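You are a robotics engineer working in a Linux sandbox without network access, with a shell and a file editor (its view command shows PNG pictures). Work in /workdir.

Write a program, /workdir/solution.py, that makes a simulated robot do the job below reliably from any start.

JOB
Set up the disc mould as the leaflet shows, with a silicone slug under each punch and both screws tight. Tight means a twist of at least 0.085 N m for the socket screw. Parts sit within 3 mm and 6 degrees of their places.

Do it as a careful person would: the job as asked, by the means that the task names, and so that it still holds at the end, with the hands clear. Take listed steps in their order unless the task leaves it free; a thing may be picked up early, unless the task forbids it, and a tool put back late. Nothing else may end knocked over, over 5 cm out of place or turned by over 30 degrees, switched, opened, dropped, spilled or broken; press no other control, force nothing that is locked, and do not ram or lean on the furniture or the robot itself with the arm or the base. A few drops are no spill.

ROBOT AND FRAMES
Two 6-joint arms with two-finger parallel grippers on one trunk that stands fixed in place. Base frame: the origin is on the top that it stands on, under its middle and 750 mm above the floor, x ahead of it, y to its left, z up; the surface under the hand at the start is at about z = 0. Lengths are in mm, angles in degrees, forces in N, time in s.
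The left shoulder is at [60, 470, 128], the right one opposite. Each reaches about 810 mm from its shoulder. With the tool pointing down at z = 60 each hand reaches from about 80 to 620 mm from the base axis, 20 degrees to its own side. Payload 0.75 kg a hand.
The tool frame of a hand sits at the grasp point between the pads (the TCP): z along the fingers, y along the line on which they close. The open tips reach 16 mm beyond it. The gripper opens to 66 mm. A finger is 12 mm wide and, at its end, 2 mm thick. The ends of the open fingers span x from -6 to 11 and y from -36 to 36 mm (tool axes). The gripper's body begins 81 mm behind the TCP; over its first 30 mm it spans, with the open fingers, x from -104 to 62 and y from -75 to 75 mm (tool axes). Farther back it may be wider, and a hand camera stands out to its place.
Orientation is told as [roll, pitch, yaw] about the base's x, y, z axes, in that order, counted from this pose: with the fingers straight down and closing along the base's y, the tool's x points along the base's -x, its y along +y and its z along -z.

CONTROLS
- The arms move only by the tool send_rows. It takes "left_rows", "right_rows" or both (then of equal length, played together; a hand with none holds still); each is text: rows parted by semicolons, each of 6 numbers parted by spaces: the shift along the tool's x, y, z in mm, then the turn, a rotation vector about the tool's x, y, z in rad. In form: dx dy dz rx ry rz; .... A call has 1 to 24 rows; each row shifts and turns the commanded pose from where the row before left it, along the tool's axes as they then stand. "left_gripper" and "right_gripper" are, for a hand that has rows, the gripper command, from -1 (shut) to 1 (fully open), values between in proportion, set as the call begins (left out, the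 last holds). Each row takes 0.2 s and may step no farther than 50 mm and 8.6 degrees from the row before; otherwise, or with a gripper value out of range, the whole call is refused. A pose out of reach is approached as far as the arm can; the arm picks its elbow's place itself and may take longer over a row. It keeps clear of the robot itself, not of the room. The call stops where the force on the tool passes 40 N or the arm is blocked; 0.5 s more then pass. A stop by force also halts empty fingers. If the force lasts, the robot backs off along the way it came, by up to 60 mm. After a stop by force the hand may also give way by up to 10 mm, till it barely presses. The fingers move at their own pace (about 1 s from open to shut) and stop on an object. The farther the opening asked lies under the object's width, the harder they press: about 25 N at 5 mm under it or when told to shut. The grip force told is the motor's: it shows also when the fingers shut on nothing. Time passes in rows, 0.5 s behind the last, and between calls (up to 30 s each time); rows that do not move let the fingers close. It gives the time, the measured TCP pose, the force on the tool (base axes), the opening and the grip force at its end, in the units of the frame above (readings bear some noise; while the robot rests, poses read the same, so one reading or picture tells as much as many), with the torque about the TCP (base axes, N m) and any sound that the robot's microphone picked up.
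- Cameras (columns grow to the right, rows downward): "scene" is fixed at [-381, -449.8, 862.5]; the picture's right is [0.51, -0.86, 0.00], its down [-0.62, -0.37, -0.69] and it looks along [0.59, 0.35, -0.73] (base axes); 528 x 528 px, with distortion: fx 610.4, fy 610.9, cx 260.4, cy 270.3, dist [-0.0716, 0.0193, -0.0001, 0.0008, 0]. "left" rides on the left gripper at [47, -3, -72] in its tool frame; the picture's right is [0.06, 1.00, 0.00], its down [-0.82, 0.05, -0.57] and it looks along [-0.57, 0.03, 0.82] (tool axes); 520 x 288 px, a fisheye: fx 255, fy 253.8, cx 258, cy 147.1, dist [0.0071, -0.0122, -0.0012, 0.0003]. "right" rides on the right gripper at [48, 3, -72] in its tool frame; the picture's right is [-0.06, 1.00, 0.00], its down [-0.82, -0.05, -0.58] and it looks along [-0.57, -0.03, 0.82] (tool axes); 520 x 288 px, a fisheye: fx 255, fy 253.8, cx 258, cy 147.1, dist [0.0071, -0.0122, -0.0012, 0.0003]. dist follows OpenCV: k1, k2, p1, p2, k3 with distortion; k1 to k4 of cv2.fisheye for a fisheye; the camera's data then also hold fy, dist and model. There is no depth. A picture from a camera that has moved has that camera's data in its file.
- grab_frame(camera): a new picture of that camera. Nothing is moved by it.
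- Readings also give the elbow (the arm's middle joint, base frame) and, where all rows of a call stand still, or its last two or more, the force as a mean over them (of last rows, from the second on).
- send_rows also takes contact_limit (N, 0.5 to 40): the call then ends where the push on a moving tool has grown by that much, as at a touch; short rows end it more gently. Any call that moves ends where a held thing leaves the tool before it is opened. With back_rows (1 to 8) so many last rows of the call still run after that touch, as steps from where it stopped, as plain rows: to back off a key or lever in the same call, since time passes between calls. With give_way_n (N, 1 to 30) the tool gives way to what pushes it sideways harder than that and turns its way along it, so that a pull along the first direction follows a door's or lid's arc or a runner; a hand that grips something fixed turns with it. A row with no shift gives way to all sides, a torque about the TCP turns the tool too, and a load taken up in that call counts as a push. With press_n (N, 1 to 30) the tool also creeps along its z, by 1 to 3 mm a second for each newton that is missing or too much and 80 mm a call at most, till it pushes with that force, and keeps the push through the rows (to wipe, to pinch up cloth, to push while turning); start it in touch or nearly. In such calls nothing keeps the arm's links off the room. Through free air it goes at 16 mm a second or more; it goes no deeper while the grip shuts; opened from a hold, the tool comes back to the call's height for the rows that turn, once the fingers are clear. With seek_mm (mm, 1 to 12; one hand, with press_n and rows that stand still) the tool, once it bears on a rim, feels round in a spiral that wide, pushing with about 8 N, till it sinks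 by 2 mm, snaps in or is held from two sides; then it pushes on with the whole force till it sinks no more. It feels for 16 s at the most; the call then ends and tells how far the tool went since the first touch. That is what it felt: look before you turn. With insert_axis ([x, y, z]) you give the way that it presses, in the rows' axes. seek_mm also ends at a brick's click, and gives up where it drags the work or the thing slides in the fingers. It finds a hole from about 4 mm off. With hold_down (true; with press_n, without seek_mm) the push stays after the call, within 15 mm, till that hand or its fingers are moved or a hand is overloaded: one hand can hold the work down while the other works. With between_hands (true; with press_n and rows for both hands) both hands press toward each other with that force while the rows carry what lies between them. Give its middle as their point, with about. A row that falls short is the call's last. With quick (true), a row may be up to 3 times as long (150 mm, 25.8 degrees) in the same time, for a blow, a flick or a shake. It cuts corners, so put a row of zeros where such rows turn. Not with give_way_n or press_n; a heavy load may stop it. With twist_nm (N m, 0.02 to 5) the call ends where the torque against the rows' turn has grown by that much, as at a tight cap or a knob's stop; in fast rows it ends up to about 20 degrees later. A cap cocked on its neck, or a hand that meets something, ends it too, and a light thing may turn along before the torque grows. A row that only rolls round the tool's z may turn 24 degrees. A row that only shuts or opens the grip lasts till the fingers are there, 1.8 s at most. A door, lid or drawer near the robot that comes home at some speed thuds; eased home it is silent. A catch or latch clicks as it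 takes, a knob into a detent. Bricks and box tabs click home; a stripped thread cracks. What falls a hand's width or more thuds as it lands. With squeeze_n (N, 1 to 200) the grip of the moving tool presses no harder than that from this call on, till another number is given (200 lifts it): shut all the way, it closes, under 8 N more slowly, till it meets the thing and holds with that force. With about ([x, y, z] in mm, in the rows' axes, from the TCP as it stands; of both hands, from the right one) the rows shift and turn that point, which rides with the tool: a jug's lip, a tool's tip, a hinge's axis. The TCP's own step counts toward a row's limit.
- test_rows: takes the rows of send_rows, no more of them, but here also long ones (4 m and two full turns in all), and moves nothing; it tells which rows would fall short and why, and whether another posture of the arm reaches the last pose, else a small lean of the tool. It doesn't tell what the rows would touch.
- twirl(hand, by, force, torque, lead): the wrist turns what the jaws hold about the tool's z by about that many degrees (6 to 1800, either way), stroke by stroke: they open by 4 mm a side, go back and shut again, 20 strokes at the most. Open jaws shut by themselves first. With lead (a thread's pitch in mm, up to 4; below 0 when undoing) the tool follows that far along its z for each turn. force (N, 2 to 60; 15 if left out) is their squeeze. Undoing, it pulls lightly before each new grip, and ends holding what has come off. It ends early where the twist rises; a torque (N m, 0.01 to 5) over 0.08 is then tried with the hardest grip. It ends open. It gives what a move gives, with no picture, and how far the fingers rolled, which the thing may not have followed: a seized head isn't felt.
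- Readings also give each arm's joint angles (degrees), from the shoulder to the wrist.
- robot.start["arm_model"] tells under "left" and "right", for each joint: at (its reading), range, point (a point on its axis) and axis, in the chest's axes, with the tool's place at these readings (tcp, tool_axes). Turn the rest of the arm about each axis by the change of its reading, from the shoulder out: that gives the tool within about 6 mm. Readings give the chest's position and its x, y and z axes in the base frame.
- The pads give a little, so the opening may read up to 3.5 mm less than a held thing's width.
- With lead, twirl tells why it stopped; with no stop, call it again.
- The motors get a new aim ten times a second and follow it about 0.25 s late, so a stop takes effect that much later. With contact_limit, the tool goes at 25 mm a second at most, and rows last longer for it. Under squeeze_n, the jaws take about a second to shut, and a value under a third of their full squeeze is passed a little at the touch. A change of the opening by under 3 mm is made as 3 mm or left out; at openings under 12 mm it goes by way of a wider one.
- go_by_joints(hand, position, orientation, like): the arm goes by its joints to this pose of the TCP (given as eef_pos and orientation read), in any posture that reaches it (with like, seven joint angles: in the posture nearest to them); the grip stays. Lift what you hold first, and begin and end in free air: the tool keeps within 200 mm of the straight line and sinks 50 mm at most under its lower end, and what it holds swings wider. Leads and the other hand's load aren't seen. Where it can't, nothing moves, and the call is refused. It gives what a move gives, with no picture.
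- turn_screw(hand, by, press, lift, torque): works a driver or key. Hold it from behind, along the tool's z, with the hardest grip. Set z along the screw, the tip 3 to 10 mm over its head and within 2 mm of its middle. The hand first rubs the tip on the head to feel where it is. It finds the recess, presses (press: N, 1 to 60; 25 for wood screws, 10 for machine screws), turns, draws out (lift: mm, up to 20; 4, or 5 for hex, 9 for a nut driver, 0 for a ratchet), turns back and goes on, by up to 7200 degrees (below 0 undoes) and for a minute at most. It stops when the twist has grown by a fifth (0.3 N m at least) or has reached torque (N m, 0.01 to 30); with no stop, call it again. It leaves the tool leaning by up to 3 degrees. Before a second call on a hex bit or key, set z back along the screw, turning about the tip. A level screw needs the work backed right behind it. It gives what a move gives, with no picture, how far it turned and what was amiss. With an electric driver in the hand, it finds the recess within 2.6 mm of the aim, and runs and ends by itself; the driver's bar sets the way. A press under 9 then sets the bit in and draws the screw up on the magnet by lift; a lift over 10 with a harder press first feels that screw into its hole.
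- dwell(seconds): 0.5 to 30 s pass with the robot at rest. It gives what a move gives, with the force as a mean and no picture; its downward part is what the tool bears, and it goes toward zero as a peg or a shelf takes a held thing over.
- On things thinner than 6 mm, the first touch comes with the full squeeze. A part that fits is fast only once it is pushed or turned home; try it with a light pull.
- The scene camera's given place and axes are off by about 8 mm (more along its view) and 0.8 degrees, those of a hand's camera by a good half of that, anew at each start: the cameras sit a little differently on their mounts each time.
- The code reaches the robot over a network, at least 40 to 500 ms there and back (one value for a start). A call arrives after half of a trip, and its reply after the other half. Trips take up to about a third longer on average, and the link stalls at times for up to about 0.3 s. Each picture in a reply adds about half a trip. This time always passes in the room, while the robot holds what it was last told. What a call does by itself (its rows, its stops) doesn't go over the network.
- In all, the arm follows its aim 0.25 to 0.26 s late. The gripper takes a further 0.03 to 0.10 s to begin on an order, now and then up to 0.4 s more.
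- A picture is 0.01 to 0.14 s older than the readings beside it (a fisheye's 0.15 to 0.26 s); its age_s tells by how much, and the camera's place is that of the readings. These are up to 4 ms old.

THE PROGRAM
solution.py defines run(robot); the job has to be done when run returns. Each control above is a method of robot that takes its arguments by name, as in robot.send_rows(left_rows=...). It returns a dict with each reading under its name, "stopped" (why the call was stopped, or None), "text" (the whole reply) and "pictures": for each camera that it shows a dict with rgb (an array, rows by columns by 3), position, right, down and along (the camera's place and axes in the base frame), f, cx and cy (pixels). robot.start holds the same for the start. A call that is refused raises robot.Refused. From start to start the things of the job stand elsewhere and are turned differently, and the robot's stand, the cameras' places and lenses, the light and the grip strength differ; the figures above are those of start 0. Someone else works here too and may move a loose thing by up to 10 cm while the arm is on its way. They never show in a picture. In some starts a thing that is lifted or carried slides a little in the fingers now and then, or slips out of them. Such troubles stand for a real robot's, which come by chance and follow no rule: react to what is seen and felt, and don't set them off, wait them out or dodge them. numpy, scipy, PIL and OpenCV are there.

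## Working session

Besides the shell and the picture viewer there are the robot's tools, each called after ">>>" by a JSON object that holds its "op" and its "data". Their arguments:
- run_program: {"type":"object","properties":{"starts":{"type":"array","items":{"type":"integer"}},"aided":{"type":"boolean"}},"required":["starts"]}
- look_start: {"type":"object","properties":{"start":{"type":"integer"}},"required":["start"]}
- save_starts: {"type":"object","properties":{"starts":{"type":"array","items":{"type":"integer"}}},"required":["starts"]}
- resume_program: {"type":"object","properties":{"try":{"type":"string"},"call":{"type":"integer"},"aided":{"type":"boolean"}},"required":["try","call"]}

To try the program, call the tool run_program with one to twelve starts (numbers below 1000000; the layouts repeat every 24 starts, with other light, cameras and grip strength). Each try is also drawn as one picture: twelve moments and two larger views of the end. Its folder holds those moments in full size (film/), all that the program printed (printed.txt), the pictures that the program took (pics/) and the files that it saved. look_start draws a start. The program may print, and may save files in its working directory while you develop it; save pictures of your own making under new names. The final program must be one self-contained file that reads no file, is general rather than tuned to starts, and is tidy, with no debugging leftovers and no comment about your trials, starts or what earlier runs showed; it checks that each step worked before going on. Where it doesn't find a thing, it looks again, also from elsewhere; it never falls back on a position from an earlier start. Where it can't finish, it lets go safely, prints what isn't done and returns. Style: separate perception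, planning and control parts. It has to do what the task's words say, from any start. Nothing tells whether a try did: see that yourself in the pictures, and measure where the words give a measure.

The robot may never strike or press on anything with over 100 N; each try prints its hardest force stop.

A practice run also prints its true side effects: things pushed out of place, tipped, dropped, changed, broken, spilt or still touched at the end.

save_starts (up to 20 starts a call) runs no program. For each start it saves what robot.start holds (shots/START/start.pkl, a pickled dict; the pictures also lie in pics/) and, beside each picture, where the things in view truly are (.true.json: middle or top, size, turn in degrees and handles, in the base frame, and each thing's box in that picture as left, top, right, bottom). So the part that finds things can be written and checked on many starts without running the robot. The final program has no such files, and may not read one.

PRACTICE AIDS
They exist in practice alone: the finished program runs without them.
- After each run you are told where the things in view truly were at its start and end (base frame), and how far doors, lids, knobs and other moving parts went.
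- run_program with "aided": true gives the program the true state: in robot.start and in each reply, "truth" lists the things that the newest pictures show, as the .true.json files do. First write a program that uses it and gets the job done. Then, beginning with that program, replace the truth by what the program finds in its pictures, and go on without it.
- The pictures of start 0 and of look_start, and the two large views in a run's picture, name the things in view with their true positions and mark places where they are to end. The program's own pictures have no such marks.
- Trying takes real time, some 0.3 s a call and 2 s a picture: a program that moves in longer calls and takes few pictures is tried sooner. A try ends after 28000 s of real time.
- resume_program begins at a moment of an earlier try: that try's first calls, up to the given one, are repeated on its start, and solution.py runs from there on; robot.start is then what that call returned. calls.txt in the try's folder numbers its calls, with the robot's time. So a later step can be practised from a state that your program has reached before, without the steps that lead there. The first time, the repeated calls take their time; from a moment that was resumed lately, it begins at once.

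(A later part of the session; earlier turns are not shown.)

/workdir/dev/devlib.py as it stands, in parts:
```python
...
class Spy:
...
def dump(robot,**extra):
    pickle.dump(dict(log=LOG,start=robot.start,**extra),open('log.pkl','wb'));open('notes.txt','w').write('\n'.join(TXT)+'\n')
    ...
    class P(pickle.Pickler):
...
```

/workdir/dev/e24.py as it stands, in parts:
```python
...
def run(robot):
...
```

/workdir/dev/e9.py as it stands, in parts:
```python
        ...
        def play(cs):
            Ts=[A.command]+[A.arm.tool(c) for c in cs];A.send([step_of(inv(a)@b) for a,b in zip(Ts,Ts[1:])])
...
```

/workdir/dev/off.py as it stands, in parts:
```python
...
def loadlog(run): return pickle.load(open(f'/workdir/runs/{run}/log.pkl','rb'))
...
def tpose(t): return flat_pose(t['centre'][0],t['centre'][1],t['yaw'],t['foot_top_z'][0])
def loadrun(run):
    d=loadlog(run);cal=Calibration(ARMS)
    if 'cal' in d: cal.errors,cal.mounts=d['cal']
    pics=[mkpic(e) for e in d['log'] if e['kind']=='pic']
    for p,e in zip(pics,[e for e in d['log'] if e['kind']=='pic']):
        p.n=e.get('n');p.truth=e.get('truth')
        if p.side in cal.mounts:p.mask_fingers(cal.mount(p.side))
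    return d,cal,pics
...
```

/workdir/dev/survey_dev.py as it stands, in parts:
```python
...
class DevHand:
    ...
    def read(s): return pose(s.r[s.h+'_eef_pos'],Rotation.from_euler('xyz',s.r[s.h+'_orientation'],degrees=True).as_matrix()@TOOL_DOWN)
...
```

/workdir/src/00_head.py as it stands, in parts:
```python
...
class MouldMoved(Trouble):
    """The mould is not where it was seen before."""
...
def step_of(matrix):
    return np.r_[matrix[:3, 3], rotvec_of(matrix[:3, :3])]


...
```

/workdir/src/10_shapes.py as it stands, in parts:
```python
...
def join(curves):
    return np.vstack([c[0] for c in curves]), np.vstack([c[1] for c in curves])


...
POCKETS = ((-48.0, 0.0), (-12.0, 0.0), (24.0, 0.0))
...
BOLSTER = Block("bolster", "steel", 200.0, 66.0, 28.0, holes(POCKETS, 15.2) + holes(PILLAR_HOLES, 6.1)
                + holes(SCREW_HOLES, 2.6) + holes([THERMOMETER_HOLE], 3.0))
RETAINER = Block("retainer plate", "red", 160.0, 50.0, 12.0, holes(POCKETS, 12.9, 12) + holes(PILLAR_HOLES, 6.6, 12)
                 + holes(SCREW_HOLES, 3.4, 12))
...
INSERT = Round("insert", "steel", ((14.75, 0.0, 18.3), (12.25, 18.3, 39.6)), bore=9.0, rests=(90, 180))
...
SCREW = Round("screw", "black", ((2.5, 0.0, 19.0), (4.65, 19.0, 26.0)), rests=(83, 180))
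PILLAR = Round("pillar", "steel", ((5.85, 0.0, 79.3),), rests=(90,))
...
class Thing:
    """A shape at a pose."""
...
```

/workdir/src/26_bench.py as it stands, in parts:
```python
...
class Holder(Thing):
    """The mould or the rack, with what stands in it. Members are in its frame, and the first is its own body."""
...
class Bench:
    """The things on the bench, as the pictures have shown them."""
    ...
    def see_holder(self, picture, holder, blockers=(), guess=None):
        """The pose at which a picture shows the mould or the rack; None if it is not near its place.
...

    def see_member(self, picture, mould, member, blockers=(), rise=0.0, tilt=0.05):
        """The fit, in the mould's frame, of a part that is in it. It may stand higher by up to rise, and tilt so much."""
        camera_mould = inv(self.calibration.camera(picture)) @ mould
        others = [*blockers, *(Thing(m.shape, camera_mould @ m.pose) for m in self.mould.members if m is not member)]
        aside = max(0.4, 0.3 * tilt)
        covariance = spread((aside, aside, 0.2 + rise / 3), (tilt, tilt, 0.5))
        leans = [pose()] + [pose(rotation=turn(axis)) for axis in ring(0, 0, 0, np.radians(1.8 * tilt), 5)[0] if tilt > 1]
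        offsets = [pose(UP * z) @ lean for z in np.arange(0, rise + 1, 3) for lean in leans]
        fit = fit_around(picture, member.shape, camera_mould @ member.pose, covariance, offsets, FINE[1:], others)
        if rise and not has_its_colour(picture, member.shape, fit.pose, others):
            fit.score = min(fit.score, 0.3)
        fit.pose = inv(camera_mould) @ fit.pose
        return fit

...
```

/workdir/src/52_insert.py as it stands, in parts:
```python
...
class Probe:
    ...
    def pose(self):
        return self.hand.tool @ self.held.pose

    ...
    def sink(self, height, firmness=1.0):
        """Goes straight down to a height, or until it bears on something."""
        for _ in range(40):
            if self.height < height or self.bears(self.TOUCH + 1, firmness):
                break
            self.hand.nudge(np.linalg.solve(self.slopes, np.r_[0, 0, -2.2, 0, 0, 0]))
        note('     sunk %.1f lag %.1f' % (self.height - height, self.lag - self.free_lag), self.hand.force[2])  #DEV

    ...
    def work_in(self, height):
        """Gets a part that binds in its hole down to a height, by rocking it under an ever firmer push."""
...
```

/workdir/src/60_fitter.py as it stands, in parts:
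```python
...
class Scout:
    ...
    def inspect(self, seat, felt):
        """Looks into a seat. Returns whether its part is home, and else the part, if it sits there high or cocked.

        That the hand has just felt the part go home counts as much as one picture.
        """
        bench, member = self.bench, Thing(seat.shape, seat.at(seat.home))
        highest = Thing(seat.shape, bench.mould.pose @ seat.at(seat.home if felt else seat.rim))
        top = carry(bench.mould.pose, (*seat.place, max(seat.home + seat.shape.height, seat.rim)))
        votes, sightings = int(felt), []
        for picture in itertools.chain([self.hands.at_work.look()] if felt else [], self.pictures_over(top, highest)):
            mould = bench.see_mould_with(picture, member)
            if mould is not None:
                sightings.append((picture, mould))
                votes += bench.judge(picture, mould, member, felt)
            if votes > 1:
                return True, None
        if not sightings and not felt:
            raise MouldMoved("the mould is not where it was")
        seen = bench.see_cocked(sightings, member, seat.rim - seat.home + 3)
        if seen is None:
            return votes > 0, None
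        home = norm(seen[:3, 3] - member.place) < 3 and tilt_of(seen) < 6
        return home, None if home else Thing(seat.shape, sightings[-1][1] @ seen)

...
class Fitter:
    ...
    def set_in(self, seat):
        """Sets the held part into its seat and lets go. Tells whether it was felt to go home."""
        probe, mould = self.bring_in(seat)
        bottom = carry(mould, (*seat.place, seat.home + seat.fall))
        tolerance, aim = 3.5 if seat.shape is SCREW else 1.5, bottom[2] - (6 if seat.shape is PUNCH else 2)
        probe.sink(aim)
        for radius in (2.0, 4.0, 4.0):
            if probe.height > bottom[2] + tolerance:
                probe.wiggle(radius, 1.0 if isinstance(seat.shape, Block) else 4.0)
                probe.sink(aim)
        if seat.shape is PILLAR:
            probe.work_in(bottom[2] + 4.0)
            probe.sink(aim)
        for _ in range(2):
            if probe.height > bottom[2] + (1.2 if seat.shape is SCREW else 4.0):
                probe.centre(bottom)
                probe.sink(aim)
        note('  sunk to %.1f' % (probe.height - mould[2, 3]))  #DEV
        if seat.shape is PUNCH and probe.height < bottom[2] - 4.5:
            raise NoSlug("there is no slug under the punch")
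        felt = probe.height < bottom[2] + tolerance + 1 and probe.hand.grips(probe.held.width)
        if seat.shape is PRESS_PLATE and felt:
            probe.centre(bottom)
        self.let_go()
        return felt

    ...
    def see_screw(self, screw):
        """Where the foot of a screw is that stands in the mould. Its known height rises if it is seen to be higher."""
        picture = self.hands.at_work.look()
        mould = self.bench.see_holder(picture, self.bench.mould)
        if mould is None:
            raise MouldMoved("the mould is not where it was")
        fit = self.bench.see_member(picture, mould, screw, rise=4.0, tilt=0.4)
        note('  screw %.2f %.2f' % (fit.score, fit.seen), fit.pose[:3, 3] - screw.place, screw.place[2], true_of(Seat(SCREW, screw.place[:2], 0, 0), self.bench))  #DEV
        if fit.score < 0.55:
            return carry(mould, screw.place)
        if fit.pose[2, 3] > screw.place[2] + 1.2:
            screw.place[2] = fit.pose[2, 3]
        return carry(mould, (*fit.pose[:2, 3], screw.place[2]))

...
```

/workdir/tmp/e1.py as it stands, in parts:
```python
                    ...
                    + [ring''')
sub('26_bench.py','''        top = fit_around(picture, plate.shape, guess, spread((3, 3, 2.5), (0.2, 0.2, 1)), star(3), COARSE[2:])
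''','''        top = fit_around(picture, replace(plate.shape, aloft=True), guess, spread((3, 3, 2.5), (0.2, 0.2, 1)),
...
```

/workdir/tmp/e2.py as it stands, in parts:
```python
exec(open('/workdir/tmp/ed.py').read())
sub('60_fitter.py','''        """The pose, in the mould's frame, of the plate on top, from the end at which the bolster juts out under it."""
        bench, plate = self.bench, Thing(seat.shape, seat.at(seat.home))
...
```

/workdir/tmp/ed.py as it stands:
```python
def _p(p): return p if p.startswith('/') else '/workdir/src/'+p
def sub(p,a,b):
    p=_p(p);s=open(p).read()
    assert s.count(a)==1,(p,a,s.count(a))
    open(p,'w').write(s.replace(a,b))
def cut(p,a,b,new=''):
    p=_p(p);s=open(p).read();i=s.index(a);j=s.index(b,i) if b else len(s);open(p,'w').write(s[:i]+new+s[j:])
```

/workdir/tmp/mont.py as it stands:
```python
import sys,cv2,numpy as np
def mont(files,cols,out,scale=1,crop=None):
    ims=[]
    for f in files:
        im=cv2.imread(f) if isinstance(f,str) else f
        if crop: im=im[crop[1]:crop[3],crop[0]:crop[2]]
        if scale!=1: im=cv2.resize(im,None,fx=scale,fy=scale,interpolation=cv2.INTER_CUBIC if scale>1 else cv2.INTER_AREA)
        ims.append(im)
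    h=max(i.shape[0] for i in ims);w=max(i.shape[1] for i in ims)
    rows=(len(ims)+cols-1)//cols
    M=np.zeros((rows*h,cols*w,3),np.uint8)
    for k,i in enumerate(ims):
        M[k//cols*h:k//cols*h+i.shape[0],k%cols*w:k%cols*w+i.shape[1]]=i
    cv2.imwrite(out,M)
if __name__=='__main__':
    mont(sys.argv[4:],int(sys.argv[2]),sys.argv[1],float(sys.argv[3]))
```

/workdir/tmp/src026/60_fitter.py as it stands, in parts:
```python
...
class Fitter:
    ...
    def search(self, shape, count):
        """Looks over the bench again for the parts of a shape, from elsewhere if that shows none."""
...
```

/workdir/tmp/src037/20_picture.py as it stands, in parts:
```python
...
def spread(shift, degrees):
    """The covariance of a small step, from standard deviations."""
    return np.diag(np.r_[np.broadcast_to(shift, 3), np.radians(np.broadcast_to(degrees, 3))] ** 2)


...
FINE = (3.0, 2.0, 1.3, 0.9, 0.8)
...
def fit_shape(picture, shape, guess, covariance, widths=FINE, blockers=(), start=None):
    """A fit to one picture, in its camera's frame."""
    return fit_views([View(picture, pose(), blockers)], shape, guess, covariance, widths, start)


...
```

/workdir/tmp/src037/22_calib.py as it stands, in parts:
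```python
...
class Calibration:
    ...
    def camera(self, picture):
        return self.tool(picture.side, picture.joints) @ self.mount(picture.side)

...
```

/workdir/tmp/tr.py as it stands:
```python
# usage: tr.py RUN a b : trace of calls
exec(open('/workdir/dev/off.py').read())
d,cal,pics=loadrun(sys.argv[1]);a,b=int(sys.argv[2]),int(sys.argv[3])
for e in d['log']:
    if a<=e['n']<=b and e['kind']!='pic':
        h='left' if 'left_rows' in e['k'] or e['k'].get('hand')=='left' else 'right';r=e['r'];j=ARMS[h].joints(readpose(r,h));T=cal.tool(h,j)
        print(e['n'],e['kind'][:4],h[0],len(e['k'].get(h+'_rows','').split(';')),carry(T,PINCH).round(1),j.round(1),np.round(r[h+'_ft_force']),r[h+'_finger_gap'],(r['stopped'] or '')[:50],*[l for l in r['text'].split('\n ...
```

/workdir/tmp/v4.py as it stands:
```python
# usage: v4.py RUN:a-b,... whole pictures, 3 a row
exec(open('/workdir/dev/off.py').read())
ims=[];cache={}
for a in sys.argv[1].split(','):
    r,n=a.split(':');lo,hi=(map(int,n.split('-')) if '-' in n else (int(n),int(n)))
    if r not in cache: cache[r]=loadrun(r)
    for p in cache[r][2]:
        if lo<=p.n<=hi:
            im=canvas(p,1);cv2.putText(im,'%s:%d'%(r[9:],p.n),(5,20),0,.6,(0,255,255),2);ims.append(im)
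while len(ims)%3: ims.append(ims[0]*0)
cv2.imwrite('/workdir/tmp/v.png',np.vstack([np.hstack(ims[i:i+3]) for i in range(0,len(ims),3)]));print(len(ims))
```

```bash
cd /workdir && cat > tmp/sh.py <<'EOF'
exec(open('/workdir/dev/off.py').read())
import re,os
from multiprocessing import Pool
def note(*a): pass
DEG=np.array([1,1,1,57.3,57.3,57.3])
def one(run):
    r=run.split('/')[-1];N=[];place=None
    for l in open(run+'/notes.txt'):
        m=re.search(r'== (start|tighten) the screw at \((.*), (.*)\)',l)
        if m: place=(float(m[2]),float(m[3]));act=m[1]
        m=re.match(r' *(\d+) +screw \S+ \S+ \[(.*?)\] (\S+) \[\(\[(\d+)',l)
        if m: N.append((int(m[1]),place,act,float(m[3]),float(m[4]),float(m[2].split()[2])))
    d,cal,pics=loadrun(r);b=Bench(cal);P={p.n:p for p in pics};out=[]
    for n,place,act,bel,tz,old in N[:16]:
        p=P[n];T=[t for t in p.truth if t['name']=='mould bolster']
        if not T: continue
        B=d['B'] if norm(d['B'][:2,3]-T[0]['centre'][:2])<6 else tpose(T[0])
        screw=Thing(SCREW,pose((*place,bel)))
        b.mould=Holder(BOLSTER,B.copy(),[Thing(BOLSTER,pose())]+[Thing(INSERT,pose((*h,10))) for h in POCKETS]+[Thing(RETAINER,pose((-12,0,28))),screw])
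        mould=b.see_holder(p,b.mould)
        if mould is None: continue
        f0=b.see_member(p,mould,screw,rise=4.0,tilt=0.4)
        fb=b.see_member(p,mould,b.mould.members[0])
        f1=b.see_member(p,mould@fb.pose,screw,rise=4.0,tilt=0.4)
        cm=inv(cal.camera(p))@mould;others=[Thing(m.shape,cm@m.pose) for m in b.mould.members[1:]]
        f2b=fit_shape(p,BOLSTER,cm,spread((1.5,1.5,1.5),(0.3,0.3,1)),FINE[1:],others)
        f2=b.see_member(p,cal.camera(p)@f2b.pose,screw,rise=4.0,tilt=0.4)
        out.append((r,n,place[0],tz,bel,f0.pose[2,3]-tz,f1.pose[2,3]-tz,f2.pose[2,3]-tz,f0.score,f1.score,fb.score,fb.points))
    return out
runs=sorted(sum((glob.glob('/workdir/runs/%s_start*'%a) for a in sys.argv[1:]),[]))
R=sum(Pool(2).map(one,runs),[]);pickle.dump(R,open('/workdir/tmp/sh.pkl','wb'))
for r in sorted({x[0] for x in R}):
    s=r
    for px in (-80,56):
        A=np.array([x[5:8] for x in R if x[0]==r and x[2]==px and x[3]==20 and x[4]<21])
        if len(A): s+='  %3d: '%px+' | '.join('%4.1f %4.1f'%(A[:,k].min(),A[:,k].max()) for k in range(3))
    print(s)
EOF
timeout 570 python tmp/sh.py 037 038
```

```text
037_start53   56:  0.6  0.9 |  0.1  0.5 |  0.0  0.3
037_start54  -80: -0.2  0.0 | -0.1  0.1 | -0.1  0.1
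037_start55  -80: -0.1  0.1 | -0.0  0.1 | -0.2 -0.1
037_start56  -80:  0.4  0.7 |  0.6  0.7 |  0.5  0.6
037_start57  -80:  0.3  0.4 | -0.1  0.1 | -0.2 -0.0
037_start58  -80:  0.4  0.6 |  0.2  0.5 |  0.0  0.4
037_start59  -80:  0.1  0.2 |  0.1  0.4 |  0.1  0.3
037_start60   56: -0.0  0.1 | -0.1  0.0 | -0.1  0.0
037_start61   56:  0.6  0.8 |  0.2  0.4 |  0.2  0.3
037_start62  -80: -0.1  0.3 |  0.2  0.5 |  0.2  0.5
037_start63   56:  0.6  0.6 |  0.1  0.2 | -0.1  0.1
037_start64  -80:  0.4  0.5 |  0.5  0.6 |  0.4  0.5   56:  0.5  0.7 |  0.3  0.6 |  0.0  0.4
038_start65   56:  0.6  0.8 |  0.2  0.5 | -0.3 -0.0
038_start66  -80:  1.9  2.3 |  0.9  1.1 |  0.7  0.9
038_start67  -80:  1.7  2.2 |  0.8  1.1 |  0.6  0.9
038_start68  -80: -0.3 -0.0 |  0.2  0.4 |  0.2  0.3
038_start69   56:  0.7  1.1 |  0.4  0.9 | -0.0  0.3
038_start70  -80: -0.5 -0.0 | -0.4  0.7 | -0.4  0.4
038_start71  -80:  0.1  0.4 |  0.4  0.6 |  0.3  0.5
038_start72   56:  0.3  0.6 |  0.1  0.4 | -0.1 -0.0
038_start73  -80: -0.3 -0.3 | -0.0  0.2 |  0.1  0.2
038_start74  -80:  0.7  1.0 |  0.0  0.3 | -0.0  0.3
038_start75  -80: -0.5 -0.1 | -0.2  0.1 | -0.3 -0.0
038_start76  -80: -0.2  0.0 |  0.0  0.2 | -0.0  0.2   56: -0.1  0.1 |  0.2  0.4 |  0.1  0.3
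```

```bash
cd /workdir && cat > tmp/e3.py <<'EOF'
exec(open('/workdir/tmp/ed.py').read())
sub('60_fitter.py','''        if seat.shape is PILLAR:
            probe.work_in(bottom[2] + 4.0)
            probe.sink(aim)
''','''        if seat.shape is PILLAR and probe.height > bottom[2] + tolerance + 0.5:
            probe.work_in(bottom[2] + 0.5)
''')
sub('60_fitter.py','''            raise MouldMoved("the mould is not where it was")
        fit = self.bench.see_member(picture, mould, screw, rise=4.0, tilt=0.4)
''','''            raise MouldMoved("the mould is not where it was")
        mould = self.bench.see_bolster(picture, mould)
        fit = self.bench.see_member(picture, mould, screw, rise=4.0, tilt=0.4)
''')
sub('60_fitter.py','screw.place[2] + 1.2:','screw.place[2] + 1.7:')
sub('26_bench.py','''    def see_member(self''','''    def see_bolster(self, picture, mould):
        """Refines the mould's pose by the bolster's edges alone, since what lies on it has play."""
        camera = self.calibration.camera(picture)
        guess = inv(camera) @ mould
        others = [Thing(member.shape, guess @ member.pose) for member in self.mould.members[1:]]
        fit = fit_shape(picture, BOLSTER, guess, spread(1.5, (0.3, 0.3, 1)), FINE[1:], others)
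        note('  bolster %.2f %d' % (fit.score, fit.points), step_of(inv(guess) @ fit.pose) * DEG)  #DEV
        return camera @ fit.pose if fit.score > 0.55 else mould

    def see_member(self''')
EOF
python tmp/e3.py; awk '/== set in the press plate/{on=1} on' runs/038_start71/notes.txt | grep -v "  gap" | sed 's/  */ /g' | cut -c1-150 | head -48
```

```text
1071 == set in the press plate at (-12.0, 0.0) 
1073 take press plate left 0 180 [299. 137.2 0. ] 0
1077 spare press plate 0.95 0.62 [ 0.53 -0.46 -1.06 -0.05 -0.03 -0.01]
1079 spare press plate 0.93 0.62 [ 0.09 -0.28 0.21 -0.05 -0.02 -0.03]
1086 shut 49.6 32.7 [ 0.09 -1.59 0.09]
1088 held 0.91 0.56 [ 0.02 -0.01 0.19 0.05 0.36 -0.34] slid 0.91 [ 0.03 -0.02 0.23 0.09 0.33 -0.34] 49.6 
1091 held 0.85 0.56 [ 0.06 -0.01 0.24 0.11 0.35 -0.31] slid 0.85 [ 0.04 -0.01 0.29 0.16 0.33 -0.32] 49.6 
1091 group bolster 0.83 0.12 [-0.98 0.8 1.04 -0.42 -0.02 -0.3 ]
1091 TROUBLE MouldMoved the mould is not where it was
1091 == set in the press plate at (-12.0, 0.0) recover
1122 == set in the press plate at (-12.0, 0.0) 
1125 held 0.89 0.56 [ 0.02 -0.04 0.22 0.17 0.3 -0.35] slid 0.89 [ 0.03 -0.04 0.25 0.29 0.28 -0.34] 49.6 
1128 held 0.85 0.56 [ 0.1 -0. 0.19 0.13 0.34 -0.3 ] slid 0.85 [ 0.14 -0. 0.24 0.23 0.3 -0.3 ] 49.6 
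1128 group bolster 0.82 0.13 [-1.47 0.74 0.79 -0.43 -0.01 -0.02]
1131 held 0.89 0.56 [-0.09 -0.03 0.2 0.14 0.43 -0.26] slid 0.90 [-0.14 -0.03 0.24 0.19 0.43 -0.26] 49.6 
1131 group bolster 0.00 0.00 [-0. 0. 0. -0. 0. 0.]
1131 peck (0, 0) [-0.2 -0.63 7.16 0.17 0.06 -0.04]
1147 sunk 1.0 lag 4.6 9.1
1147 sunk to 67.0
1154 centred [ 0.08 0.44 -0.88]
1158 group bolster 0.90 0.58 [-2.38 1.46 -0.23 -0.03 -0.2 -0.15]
1158 judge 0.91 0.52 [ 0. -0. -0.01 -0.04 -0.06 0.04]
1163 play 0.88 1.00 0.97 104 [-1.76 1.15 -0.06 0. 0. -0.48] [-0.96 1.45]
1166 play 0.88 0.91 0.97 99 [-1.75 1.17 -0.06 -0. -0. -0.43] [-0.96 1.45]
1169 play 0.88 0.57 0.98 107 [-1.36 0.4 -0.02 0. 0. -0.38] [-0.96 1.45]
1172 play 0.87 0.40 0.96 64 [-1.81 0.69 -0.07 0. 0. -0.21] [-0.96 1.45]
1174 take press plate left 0 0 [205.82 -20.83 67.94] 0
1178 spare press plate 0.91 0.53 [ 0.32 0.59 -0.04 -0.07 0. 0.32]
1180 spare press plate 0.90 0.53 [ 0.21 -0.17 0.03 -0.08 0. 0.03]
1188 shut 49.6 33.3 [ 0.63 -1.18 -1.85]
1198 centred [-0.17 -0.91 1.86]
1206 play 0.88 1.00 0.97 103 [ 0.68 0.37 -0.12 -0. 0. -0.79] [2.01 0.35]
1209 play 0.88 0.90 0.97 99 [ 1. 0.21 -0.05 0. -0. -0.78] [2.01 0.35]
1212 play 0.86 0.59 0.98 107 [ 1.12 -0.37 -0.06 0. 0. -0.58] [2.01 0.35]
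1215 play 0.86 0.42 0.95 65 [ 0.91 -0.35 -0.1 0. 0. -0.57] [2.01 0.35]
1215 == set in the thermometer at (88.0, 0.0) 
1215 take thermometer right 16 15 [ 283.88 -402.2 4. ] 0
1220 group rack 0.89 0.97 [-1.11 0.68 -0.99 0.21 0.35 0.17]
1220 spare thermometer 0.74 0.81 [-0.19 -0.11 0.01 0.02 -0.02 -0. ]
1222 spare thermometer 0.72 0.79 [-0.23 -0.03 0.13 0.05 -0.02 -0. ]
1226 shut 28.3 32.9 [-0.57 0.04 -0.69]
1228 held 0.82 0.72 [-0.21 -0.06 -0.07 0.29 -1.28 -0.14] slid 0.82 [-0.2 -0.07 -0.11 0.29 -1.32 -0.24] 28.3 
1231 held 0.77 0.71 [-0.08 -0.11 -0.56 0.13 -1.47 -0.08] slid 0.79 [ 0.22 -0.14 -1.2 0.14 -1.29 -0.19] 28.3 
1231 group bolster 0.85 0.66 [-0.85 1.18 -0.9 0.27 0.03 -0.21]
1231 target 0.95 0.17 [-0.05 0.2 0.08]
1233 held 0.79 0.71 [ 0. -0.1 -0.68 -0.04 -1.25 -0. ] slid 0.81 [ 0.28 -0.13 -1.34 -0.07 -1.22 -0.05] 28.3 
1233 group bolster 0.84 0.65 [-0.08 -0.12 -0.44 0.33 0.17 0.09]
1233 target 0.90 0.14 [-0.09 0.16 0.12]
```

```bash
cd /workdir && awk '/== set in the insert at \(-48/{on=1} /== set in the retainer/{on=0} on' runs/038_start75/notes.txt | grep -v "  gap\|held\|group\|target" | sed 's/  */ /g' | cut -c1-230 | head -70
```

```text
 157 == set in the insert at (-48.0, 0.0) 
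 157 take insert left 0 300 [ 32.01 114.95 0. ] 0
 161 spare insert 0.69 1.00 [-0.6 -0.47 -0.19 0.01 -0.3 0. ]
 163 spare insert 0.70 1.00 [ 0.23 -0.03 -0.3 -0.23 -0.24 0. ]
 168 shut 24.0 32.5 [-0.03 0.71 0.41]
 169 == set in the insert at (-48.0, 0.0) recover
 172 == set in the insert at (-48.0, 0.0) 
 188 astray []
 188 near insert [ 31. 113. 67.] 4 None
 212 cands insert []
 212 cands insert []
 212 suspects insert [[-3.0, 99.0, 15.0], [454.0, 331.0, 49.0], [227.0, 543.0, 14.0], [-38.0, 99.0, 22.0], [263.0, 548.0, 16.0], [193.0, 465.0, 15.0], [2.0, 373.0, 14.0], [193.0, 550.0, 15.0]]
 225 astray []
 225 near insert [454. 331. 49.] 4 None
 238 astray []
 238 near insert [227. 543. 14.] 4 None
 265 cands insert []
 265 cands insert []
 265 suspects insert [[270.0, -258.0, 27.0], [280.0, -210.0, 30.0], [236.0, -269.0, 57.0], [45.0, -35.0, 14.0], [166.0, -507.0, 14.0], [159.0, -248.0, 14.0], [-55.0, -34.0, 11.0], [165.0, -440.0, 17.0]]
 278 astray []
 278 near insert [ 270. -258. 27.] 4 None
 291 astray []
 291 near insert [ 280. -210. 30.] 4 None
 314 cands insert []
 314 cands insert []
 314 suspects insert [[1.0, 105.0, 22.0], [-34.0, 95.0, 16.0], [226.0, 542.0, 13.0], [198.0, 471.0, 15.0], [157.0, 410.0, 14.0], [270.0, 552.0, 14.0], [-23.0, 389.0, 14.0], [10.0, 373.0, 14.0]]
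 327 astray []
 327 near insert [-34. 95. 16.] 4 None
 341 astray []
 341 near insert [198. 471. 15.] 4 None
 341 TROUBLE Absent no insert is in sight
 341 == set in the insert at (-48.0, 0.0) recover
 343 == set in the insert at (-48.0, 0.0) 
 347 judge 0.41 0.82 [-0.15 -0.11 1.1 0.38 -0.49 -0. ]
 350 judge 0.29 0.79 [-0.08 0.29 0.17 -0.23 -0.07 -0. ]
 353 judge 0.33 0.79 [-0.02 -0.42 1.19 0.41 0.11 -0. ]
 356 judge 0.19 0.56 [ 0.1 -0.13 -0.61 0.16 0.03 0. ]
 356 cocked [(0.7, 1.0, [2.7, 0.4, 6.4, 1.3, -11.8, 0.0]), (0.33, 0.62, [-2.3, -0.2, 0.9, -9.6, 1.5, -0.0]), (0.38, 0.65, [1.1, 1.0, 0.5, 7.5, -5.5, 0.0]), (0.64, 1.0, [0.8, 2.8, 3.8, 12.1, -3.3, -0.0]), (0.31, 3.22, [3.1, 0.4, 2.
 356 TROUBLE Trouble the insert is not home
 356 == set in the insert at (-48.0, 0.0) recover
 358 == set in the insert at (-48.0, 0.0) 
 382 cands insert []
 382 cands insert []
 382 suspects insert [[-3.0, 100.0, 15.0], [455.0, 332.0, 49.0], [-38.0, 95.0, 13.0], [228.0, 543.0, 14.0], [263.0, 548.0, 16.0], [193.0, 465.0, 15.0], [12.0, 366.0, 23.0], [193.0, 550.0, 15.0]]
 395 astray []
 395 near insert [ 12. 366. 23.] 4 None
 409 astray []
 409 near insert [455. 332. 49.] 4 None
 435 cands insert []
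 435 cands insert []
 435 suspects insert [[270.0, -259.0, 27.0], [278.0, -205.0, 31.0], [236.0, -269.0, 57.0], [166.0, -507.0, 14.0], [45.0, -35.0, 14.0], [159.0, -248.0, 14.0], [161.0, -427.0, 16.0], [-55.0, -34.0, 11.0]]
 440 TROUBLE Trouble the right arm was stopped in row 10 (right hand): the force on the tool passed its limit at 45 N (the readings are from after the stop); the commanded pose is now the measured one
 440 == set in the insert at (-48.0, 0.0) recover
 442 == set in the insert at (-48.0, 0.0) 
 468 cands insert []
 468 cands insert []
 468 suspects insert [[-3.0, 100.0, 15.0], [454.0, 331.0, 49.0], [227.0, 543.0, 14.0], [-38.0, 99.0, 22.0], [267.0, 546.0, 15.0], [198.0, 474.0, 14.0], [12.0, 366.0, 23.0], [193.0, 550.0, 15.0]]
 481 astray []
 481 near insert [227. 543. 14.] 4 None
 495 astray []
 495 near insert [-38. 99. 22.] 4 None
 521 cands insert []
 521 cands insert []
 521 suspects insert [[270.0, -258.0, 27.0], [279.0, -210.0, 30.0], [236.0, -269.0, 57.0], [45.0, -35.0, 14.0], [166.0, -507.0, 14.0], [155.0, -240.0, 20.0], [-55.0, -34.0, 11.0], [-60.0, 40.0, 12.0]]
 535 astray ['0.70 1.6 54']
 535 near insert [ 45. -35. 14.] 4 (array([ -4.82, 102.81, 14.75]), 90)
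 538 take insert left -40 192 [ 13.81 109.52 14.75] 90
 543 spare insert 0.73 1.00 [ 5.15 -1.1 0.11 -0.05 0.14 -2.66]
 545 spare insert 0.71 1.00 [-1.83 -0.11 0.34 -0.04 0.13 0.39]
 552 shut 24.0 33.5 [ 0.34 0.45 -1.43]
```

```bash
cd /workdir && cat src/25_astray.py; python tmp/v4.py 038_start75:172-188,038_start75:430-442; python tmp/tr.py 038_start75 436 441 | cut -c1-250
```

```text
# ======================================================================================================
# Perception: finding a part that has been dropped, in whatever pose
# ======================================================================================================

PLAIN = (BOLSTER, RETAINER, PRESS_PLATE, RACK)   # things against which a part shows
UNSEEN = 0.3   # the strangeness of a pixel that tells nothing


def mat_region(picture):
    """The pixels within the outline of the mat."""
    mat = cv2.erode((has_colour(picture.rgb, "mat") * picture.clear).astype(np.uint8), np.ones((11, 11)))
    return cv2.fillConvexPoly(mat, cv2.convexHull(cv2.findNonZero(mat)), 1) if mat.any() else mat


def strangeness(view, shape):
    """For each pixel, from 0 to 1: whether it may show a part of this shape that is not among the known things."""
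    picture = view.picture
    rows, columns = picture.lens.shape
    rays = 700 * picture.rays(np.dstack(np.meshgrid(np.arange(columns), np.arange(rows))).reshape(-1, 2).astype(float))

    def covered(things, swell):
        return hidden_by(things, rays, np.zeros(3), swell).reshape(rows, columns)

    plain = [thing for thing in view.blockers if thing.shape in PLAIN]
    blind = (picture.clear * mat_region(picture) == 0) | covered([t for t in view.blockers if t not in plain], 2.5)
    if isinstance(shape, Block):
        return np.where(blind, UNSEEN, has_colour(picture.rgb, shape.colour)).astype(np.float32)
    known = blind.astype(np.uint8)
    for thing in plain:
        known |= covered([thing], 2.5) & ~covered([thing], -2.5)
        for pixel in visible_edges(picture, thing.shape, thing.pose, ())[1]:
            cv2.circle(known, tuple(map(int, np.round(pixel))), 4, 1, -1)
    slope = sum((cv2.Sobel(picture.rgb, -1, *order, scale=0.125) ** 2).sum(2) for order in ((0, 1), (1, 0)))
    grain = max(6.0 ** 2, 16 * np.median(slope[~blind])) if not blind.all() else 1.0
    edges = np.clip(2 * slope / (slope + grain) - 0.6, 0, 1) * (cv2.dilate(known, np.ones((3, 3))) == 0)
    across = int(1.5 * shape.radius * picture.focal[0] / view.camera[2, 3]) | 1
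    filled = cv2.morphologyEx(edges, cv2.MORPH_CLOSE, cv2.getStructuringElement(cv2.MORPH_ELLIPSE, (across, across)))
    return np.maximum(filled, UNSEEN * known).astype(np.float32)


class Search:
    """A random search for the poses at which a shape covers what is strange in all the views."""

    def __init__(self, views, shape, others):
        self.views, self.shape, self.others = views, shape, others
        self.maps = [strangeness(view, shape) for view in views]
        self.random = np.random.default_rng(0)
        skin = shape.skin() - UP * shape.height / 2
        self.body = 0.9 * skin[np.linspace(0, len(skin) - 1, 30).astype(int)]

    def rate(self, middles, turns, blur):
        """How well each pose does. The middles are raised so that the shape stays out of the bench."""
        offsets = self.body @ turns.as_matrix().transpose(0, 2, 1)
        middles[:, 2] = np.maximum(middles[:, 2], -offsets[..., 2].min(1) / 0.9)
        total = -9.0 * (gaps_to(self.others, middles) == 0)
        for view, strange in zip(self.views, self.maps):
            pixels = view.picture.project(carry(inv(view.camera), middles[:, None] + offsets))
            total = total + np.log(view.picture.sample(pixels, cv2.GaussianBlur(strange, (0, 0), blur)).mean(1) + 0.1)
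        return total - len(self.views) * (np.log(UNSEEN + 0.1) + 0.002 * middles[:, 2])

    def places(self, low, high, count):
        """The middles that do best within these bounds, well apart from each other."""
        middles = np.vstack([self.random.uniform((*low, -40), (*high, 85), (20000, 3))
                             for _ in range(int(np.prod(high - low) / 200 ** 2) + 1)])
        rates = np.hstack([self.rate(part, Rotation.random(len(part), random_state=self.random), 3.0)
                           for part in np.split(middles, len(middles) // 10000)])
        places = []
        while len(places) < count and rates.max() > -0.2:
            places.append(middles[rates.argmax()])
            rates[norm((middles - places[-1])[:, :2], axis=1) < 35] = -np.inf
        return places

    def poses(self, place, count=2000, keep=60):
        """The poses that do best near a place, each also end over end; for a turned part also all ways round there."""
        size = norm(self.body, axis=1).max()
        middles = place + self.random.normal(0, 5 + size / 4, (count, 3))
        turns = Rotation.random(count, random_state=self.random)
        for scatter in (6.0, 4.0, 3.0, 2.0, 1.5, 1.0):
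            best = np.resize(np.argsort(-self.rate(middles, turns, scatter / 2 + 1))[:keep], count)
            noise = self.random.normal(0, scatter, (2, count, 3)) * (np.arange(count) >= keep)[:, None]
            middles, turns = middles[best] + noise[0], Rotation.from_rotvec(noise[1] / size) * turns[best]
        flips = [pose(rotation=turn((angle, 0, 0))) @ pose(-UP * self.shape.height / 2) for angle in (0, np.pi)]
        poses = [pose(middles[k], turns[k].as_matrix()) @ flip for k in range(0, keep, keep // 6) for flip in flips]
        ways = [(yaw, tilt) for tilt, step in ((18, 72), (54, 40), (88, 30), (126, 45), (165, 120)) for yaw in range(0, 360, step)]
        return poses + [tilted(self.shape, middles[0], *way) for way in ways if self.shape.rests]


def standing_poses(views, shape, level):
    """The poses at which single views show the top of a shape that stands at this level."""
    cell = 2.5 if isinstance(shape, Block) else 1.0
    return [guess for view in views
            for guess in Overhead(view.picture, view.camera, level + shape.height, cell).matches(shape, 5)
            if has_its_colour(view.picture, shape, inv(view.camera) @ guess, view.blockers)]


def gaps_to(things, points):
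    return np.min([thing.shape.distance(carry(inv(thing.pose), points)) for thing in things], axis=0)


def settled(shape, matrix, others):
    """The part at this pose, set right; None if it could not stay so, as it floats or lies inside other things."""
    middle = UP * shape.height / 2
    if isinstance(shape, Round) and len(shape.steps) == 1 and tilt_of(matrix) > 100:
        matrix = matrix @ pose(2 * middle, turn((np.pi, 0, 0)))
    part, low, skin = Thing(shape, at_rest(shape, matrix)), Thing(shape, on_bench(shape, matrix)), shape.skin() - middle
    core = carry(matrix, middle + skin - np.clip(skin, -4, 4))
    if core[:, 2].min() < -1 or gaps_to(others, core).min() == 0:
        return None
    if not is_propped(shape, matrix) and norm(low.middle - part.middle) < 4:
        return low
    return part if gaps_to(others, carry(matrix, middle + skin)).min() < 7 else None


def has_body_colour(views, part):
    """Whether a small part has its colour all along. Steel mirrors what is around it, and is not tested."""
    colour = {SCREW: "dark", SLUG: "white", PUNCH: "brass"}.get(part.shape)
    shares = [colour_share(view.picture, carry(inv(view.camera) @ part.pose, axis_of(part.shape)), colour, view.blockers)
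              for view in views if colour]
    return not colour or np.mean([share for share in shares if share is not None] or [0]) > 0.5


def find_astray(views, shape, place, others):
    """The part near a place that fits all the views best, or None. It may stand, lie or lean, also on other things."""
    middle = pose(UP * shape.height / 2)

    def fits_from(starts, degrees):
        starts = [start for start in starts if norm((start[:3, 3] - place)[:2]) < 170]
        fits = [fit_views(views, shape, start, spread_in(middle, spread(8, degrees)), COARSE) for start in starts]
        return [fit for fit in fits if fit.seen > 1.3 and has_body_colour(views, Thing(shape, fit.pose))
                and settled(shape, fit.pose, others)]

    def best_of(fits):
        return sorted(fits, key=lambda fit: -fit.support * (0.7 if is_propped(shape, fit.pose) else 1))[:1]

    levels = {round(thing.place[2] + thing.shape.height) for thing in others if thing.shape in PLAIN
              and thing.shape.distance(carry(inv(thing.pose), [place * (1, 1, 0)]))[0] < 100}
    fits = fits_from([guess for level in {0} | levels for guess in standing_poses(views, shape, level)], (0.5, 0.5, 5))
    search = Search(views, shape, others)
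    steps = [*np.diag([0, 0, 0, 0.4, 0.4, 0])[3:5], *np.diag([0, 0, 0, -0.4, -0.4, 0])[3:5],
             *np.outer((-0.25, 0, 0.25), [0, 0, shape.height, 0, 0, 0])]
    for spot in search.places(place[:2] - 100, place[:2] + 100, 3):
        for fit in best_of(fits_from(search.poses(spot), 20)):
            fits += fits_from([fit.pose @ middle @ step_pose(step) @ inv(middle) for step in steps], 20)
    fits = best_of([fit for fit in fits if fit.score > 0.58])
    note('astray', ['%.2f %.1f %.0f' % (fit.score, fit.seen, fit.support) for fit in fits])  #DEV
    return settled(shape, fits[0].pose, others) if fits else None
9
436 go_b r 1 [ 316.1 -242.1  214.9] [ 42.1   6.3  83.1  -3.3 105.5   1.2] [-4. -4. -4.] 66.0 
437 send r 14 [ 148.7 -499.   112.4] [-18.6 -41.1 144.9  -2.7  90.3   1. ] [ 4. -0.  3.] 66.0 
439 go_b r 1 [ 148.8 -499.3  112.1] [-18.7 -41.1 144.9  -2.7  90.2   0.9] [ 0. -1. -2.] 66.0 
440 send r 11 [ 168.4 -496.7  124.7] [-36.9 -32.1 140.1   8.6  94.3  20. ] [ 2. -2.  1.] 66.0 stopped in row 10 (right hand): the force on the t
441 send r 1 [ 168.3 -497.2  125.2] [-37.  -32.5 140.1   8.5  94.2  20. ] [ 2. -1. -1.] 66.0 
```

View /workdir/tmp/v.png

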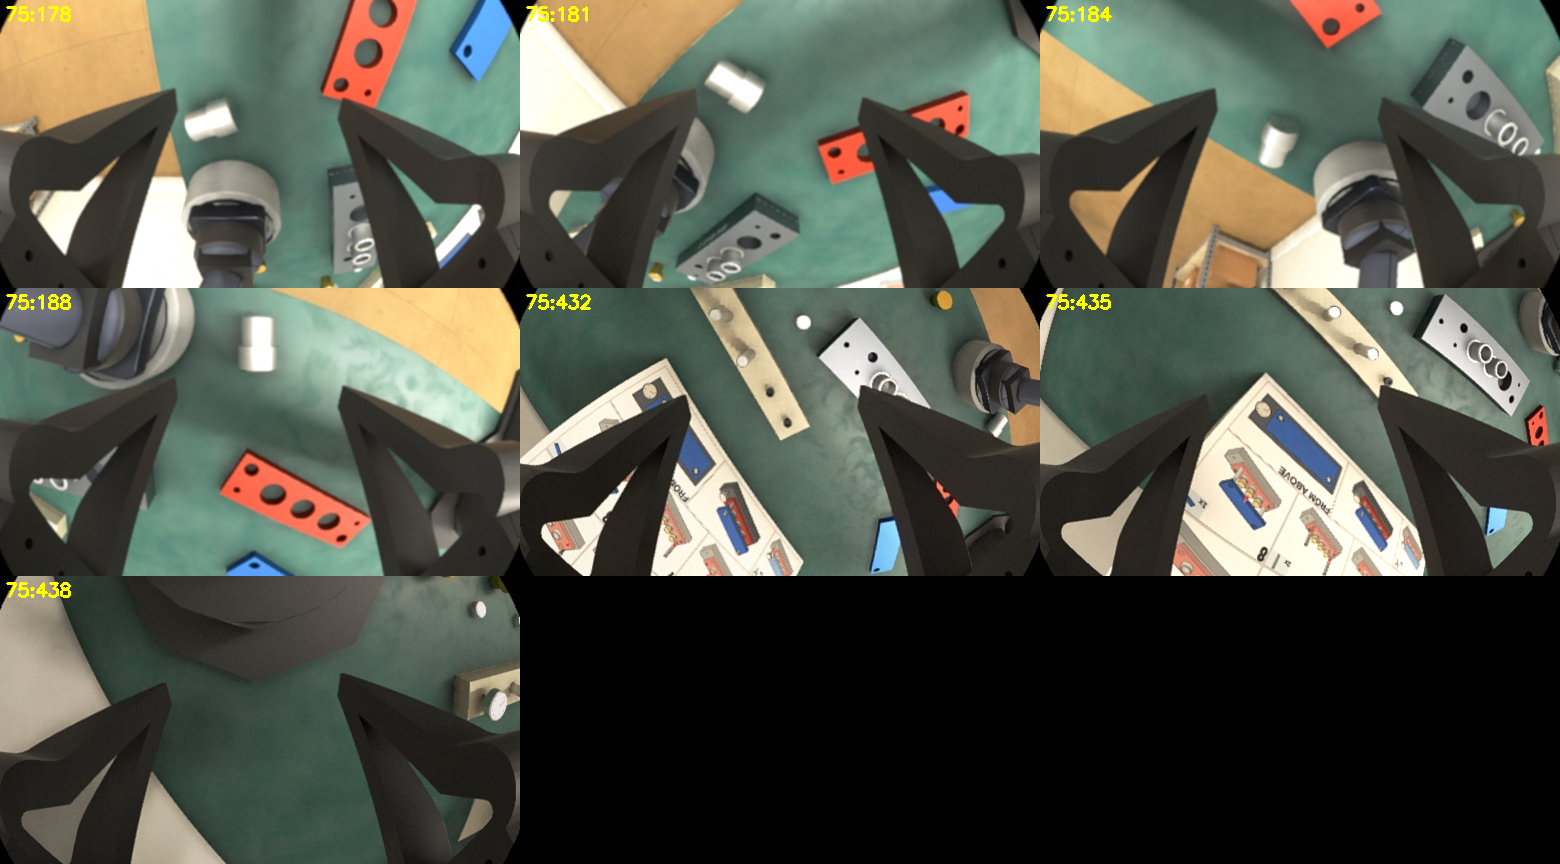

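```bash
cd /workdir && cat src/30_kin.py; python - <<'EOF'
exec(open('/workdir/dev/off.py').read())
d=loadlog('038_start75')
for e in d['log']:
    if e['n']==440: print(e['k']['right_rows'].count(';')+1, e['r']['text'][:900])
print([ (j['range']) for j in d['start']['arm_model']['right']['joints']] if 'joints' in d['start']['arm_model']['right'] else d['start']['arm_model']['right'])
EOF
```

```text
# ======================================================================================================
# Planning: kinematics
# ======================================================================================================

SIDES = ("left", "right")
WAIST, SHOULDER, ELBOW, FOREARM, PITCH, ROLL = np.eye(6)


class Arm:
    """Kinematics of one arm. Joints, in degrees: waist, shoulder, elbow, forearm roll, wrist pitch, wrist roll."""

    UPPER = np.array([59.55, 0.0, 300.0])
    FOREARM = 300.0
    HAND = 199.7
    LOW = np.array([-170.0, -100.0, 22.0, -100.0, 12.0, -171.0])
    HIGH = np.array([170.0, 66.0, 165.0, 100.0, 122.0, 171.0])

    def __init__(self, side):
        self.sign = 1 if side == "right" else -1
        self.shoulder = np.array([60.0, -470.0 * self.sign, 128.0])

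    def chain(self, joints):
        """The joints' axes, a point on each, and the tool's pose."""
        s = self.sign
        local_axes = ((0, 0, s), (0, 1, 0), (0, 1, 0), (s, 0, 0), (0, 1, 0), (s, 0, 0))
        links = ((0, 0, 0), self.UPPER, (self.FOREARM, 0, 0), (0, 0, 0), (0, 0, 0), (self.HAND, 0, 0))
        rotation, point, axes, points = np.eye(3), self.shoulder, [], []
        for angle, axis, link in zip(np.radians(joints - np.array([0, 0, 90, 0, 0, 0])), local_axes, links):
            axes.append(rotation @ axis)
            points.append(point)
            rotation = rotation @ turn(np.multiply(axis, angle))
            point = point + rotation @ link
        return np.array(axes), np.array(points), pose(point, rotation @ turn((0, np.pi / 2, 0)))

    def tool(self, joints):
        return self.chain(joints)[2]

    def jacobian(self, joints, point=None):
        """Shift of a point on the tool and turn of the tool, per degree of each joint."""
        axes, points, tool = self.chain(joints)
        point = tool[:3, 3] if point is None else point
        return np.radians(np.vstack([np.cross(axes, point - points).T, axes.T]))

    def joints(self, tool):
        """Joints for a tool pose, with the elbow up and the wrist bent down; stretched where out of reach."""
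        wrist = tool[:3, 3] - self.HAND * tool[:3, 2] - self.shoulder
        azimuth = np.arctan2(wrist[1], wrist[0])
        upper, span = norm(self.UPPER), norm(wrist)
        at_shoulder = np.arccos(np.clip((upper ** 2 + span ** 2 - self.FOREARM ** 2) / (2 * upper * span), -1, 1))
        at_elbow = np.arccos(np.clip((upper ** 2 + self.FOREARM ** 2 - span ** 2) / (2 * upper * self.FOREARM), -1, 1))
        crank = np.arctan2(self.UPPER[0], self.UPPER[2])
        shoulder = np.pi / 2 - np.arcsin(wrist[2] / span) - at_shoulder - crank
        elbow = np.pi - at_elbow + crank
        forearm = turn(UP * azimuth) @ turn((0, shoulder + elbow - np.pi / 2, 0))
        m = forearm.T @ tool[:3, :3] @ turn((0, -np.pi / 2, 0))
        wrist_joints = (self.sign * np.arctan2(m[1, 0], -m[2, 0]), np.arccos(np.clip(m[0, 0], -1, 1)),
                        self.sign * np.arctan2(m[0, 1], m[0, 2]))
        return np.degrees(np.r_[self.sign * azimuth, shoulder, elbow, wrist_joints])

    def margin(self, joints):
        """Degrees to the nearest joint limit."""
        return min((joints - self.LOW).min(), (self.HIGH - joints).min())

    def overhang(self, joints):
        """How far the top of the upper arm leans out behind the shoulder, away from the bench's middle."""
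        return -self.UPPER[2] * np.sin(np.radians(joints[1])) * np.sin(np.radians(joints[0]))

    def between(self, start, end, pace=38.0):
        """Joints on the way from start to end, near enough to each other for one row each, slower at both ends."""
        samples = [self.tool(start + (end - start) * share) for share in np.linspace(0, 1, 5)]
        gaps = np.array([pose_gap(a, b) for a, b in zip(samples, samples[1:])])
        count = int(4 * max(norm(gaps[:, :3], axis=1).max(), 290 * norm(gaps[:, 3:], axis=1).max()) / pace) + 1
        shares = np.r_[0.4, np.arange(1, count), count - 0.4, count] / count
        return [start + (end - start) * share for share in shares]


def tool_at(place, heading, lean=0.0):
    """The tool's pose with its camera facing this way, and its fingers leaning forward; in degrees."""
    return pose(place, turn(UP * np.radians(heading)) @ turn((0, -np.radians(lean), 0)) @ TOOL_DOWN)


def steering(slopes, shift, yaw=None):
    """The turns of waist, shoulder and one wrist joint that make a small shift; with the roll, also a small yaw."""
    axes, roll = ([0, 1, 2], []) if yaw is None else ([0, 1, 2, 5], [5])
    joints = max(([0, 1, wrist, *roll] for wrist in (3, 4)), key=lambda set_: abs(np.linalg.det(slopes[np.ix_(axes, set_)])))
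    turns = np.zeros(6)
    turns[joints] = np.linalg.solve(slopes[np.ix_(axes, joints)], np.r_[shift, 0, 0, yaw or 0][axes])
    return turns
11 clock: 868.8
left_eef_pos: [258.0, 335.6, 242.2]
left_orientation: [3.2, 23.2, -36.8]
left_ft_force: [2.1, -1.2, 1.6]
left_moment: [0.08, 0.15, 0.0]
left_finger_gap: 66.0
left_gripper_force: 0.0
left_joint angles: [36.8, -7.9, 0.0, 99.4, -3.4, 111.7, -1.3]
left_elbow: [74.2, 459.0, 433.0]
right_eef_pos: [158.9, -506.9, 138.5]
right_orientation: [0.3, 23.9, -57.9]
right_ft_force: [1.5, -1.5, 1.2]
right_moment: [0.05, -0.03, -0.02]
right_finger_gap: 66.0
right_gripper_force: 0.1
right_joint angles: [-37.1, -32.1, 0.0, 140.1, 8.6, 94.4, 19.8]
right_elbow: [-27.2, -404.1, 414.1]
right joints allow a turn about the tool's z of: [150.0, -190.0]
chest position: [-0.0, -0.0, 127.9]
chest axes: [[1.0, 0.0, 0.0], [0.0, 1.0, 0.0], [0.0, 0.0, 1.0]]
stops so far: 1, the hardest at 45 N
stopped in row 10 (right hand): the force on the tool passed its limit at 45 N (the readings are from after the stop
{'at': [28.57, -15.74, 0.0, 86.52, 0.0, 109.86, 28.49], 'range': [[-175.0, 175.0], [-104.0, 70.0], [0.0, 0.0], [2.0, 178.0], [-175.0, 175.0], [-105.0, 126.0], [-175.0, 175.0]], 'point': [[60.0, -470.0, -48.0], [60.0, -470.0, 0.0], [60.0, -470.0, 0.0], [38.9, -481.5, 304.9], [204.7, -391.2, 370.8], [287.7, -346.0, 403.7], [286.6, -346.6, 298.9]], 'axis': [[0.0, 0.0, 1.0], [-0.4783, 0.8782, 0.0], [0.0, 0.0, 0.0], [-0.4783, 0.8782, 0.0], [0.8293, 0.4516, 0.3291], [-0.4782, 0.8782, 0.0], [-0.0098, -0.0054, -0.9999]], 'slides': [False, False, False, False, False, False, False], 'tcp': [285.8, -347.1, 203.9], 'tool_axes': [[-1.0, -0.0007, 0.009], [-0.0007, 1.0, -0.0054], [-0.009, -0.0054, -0.9999]]}
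```

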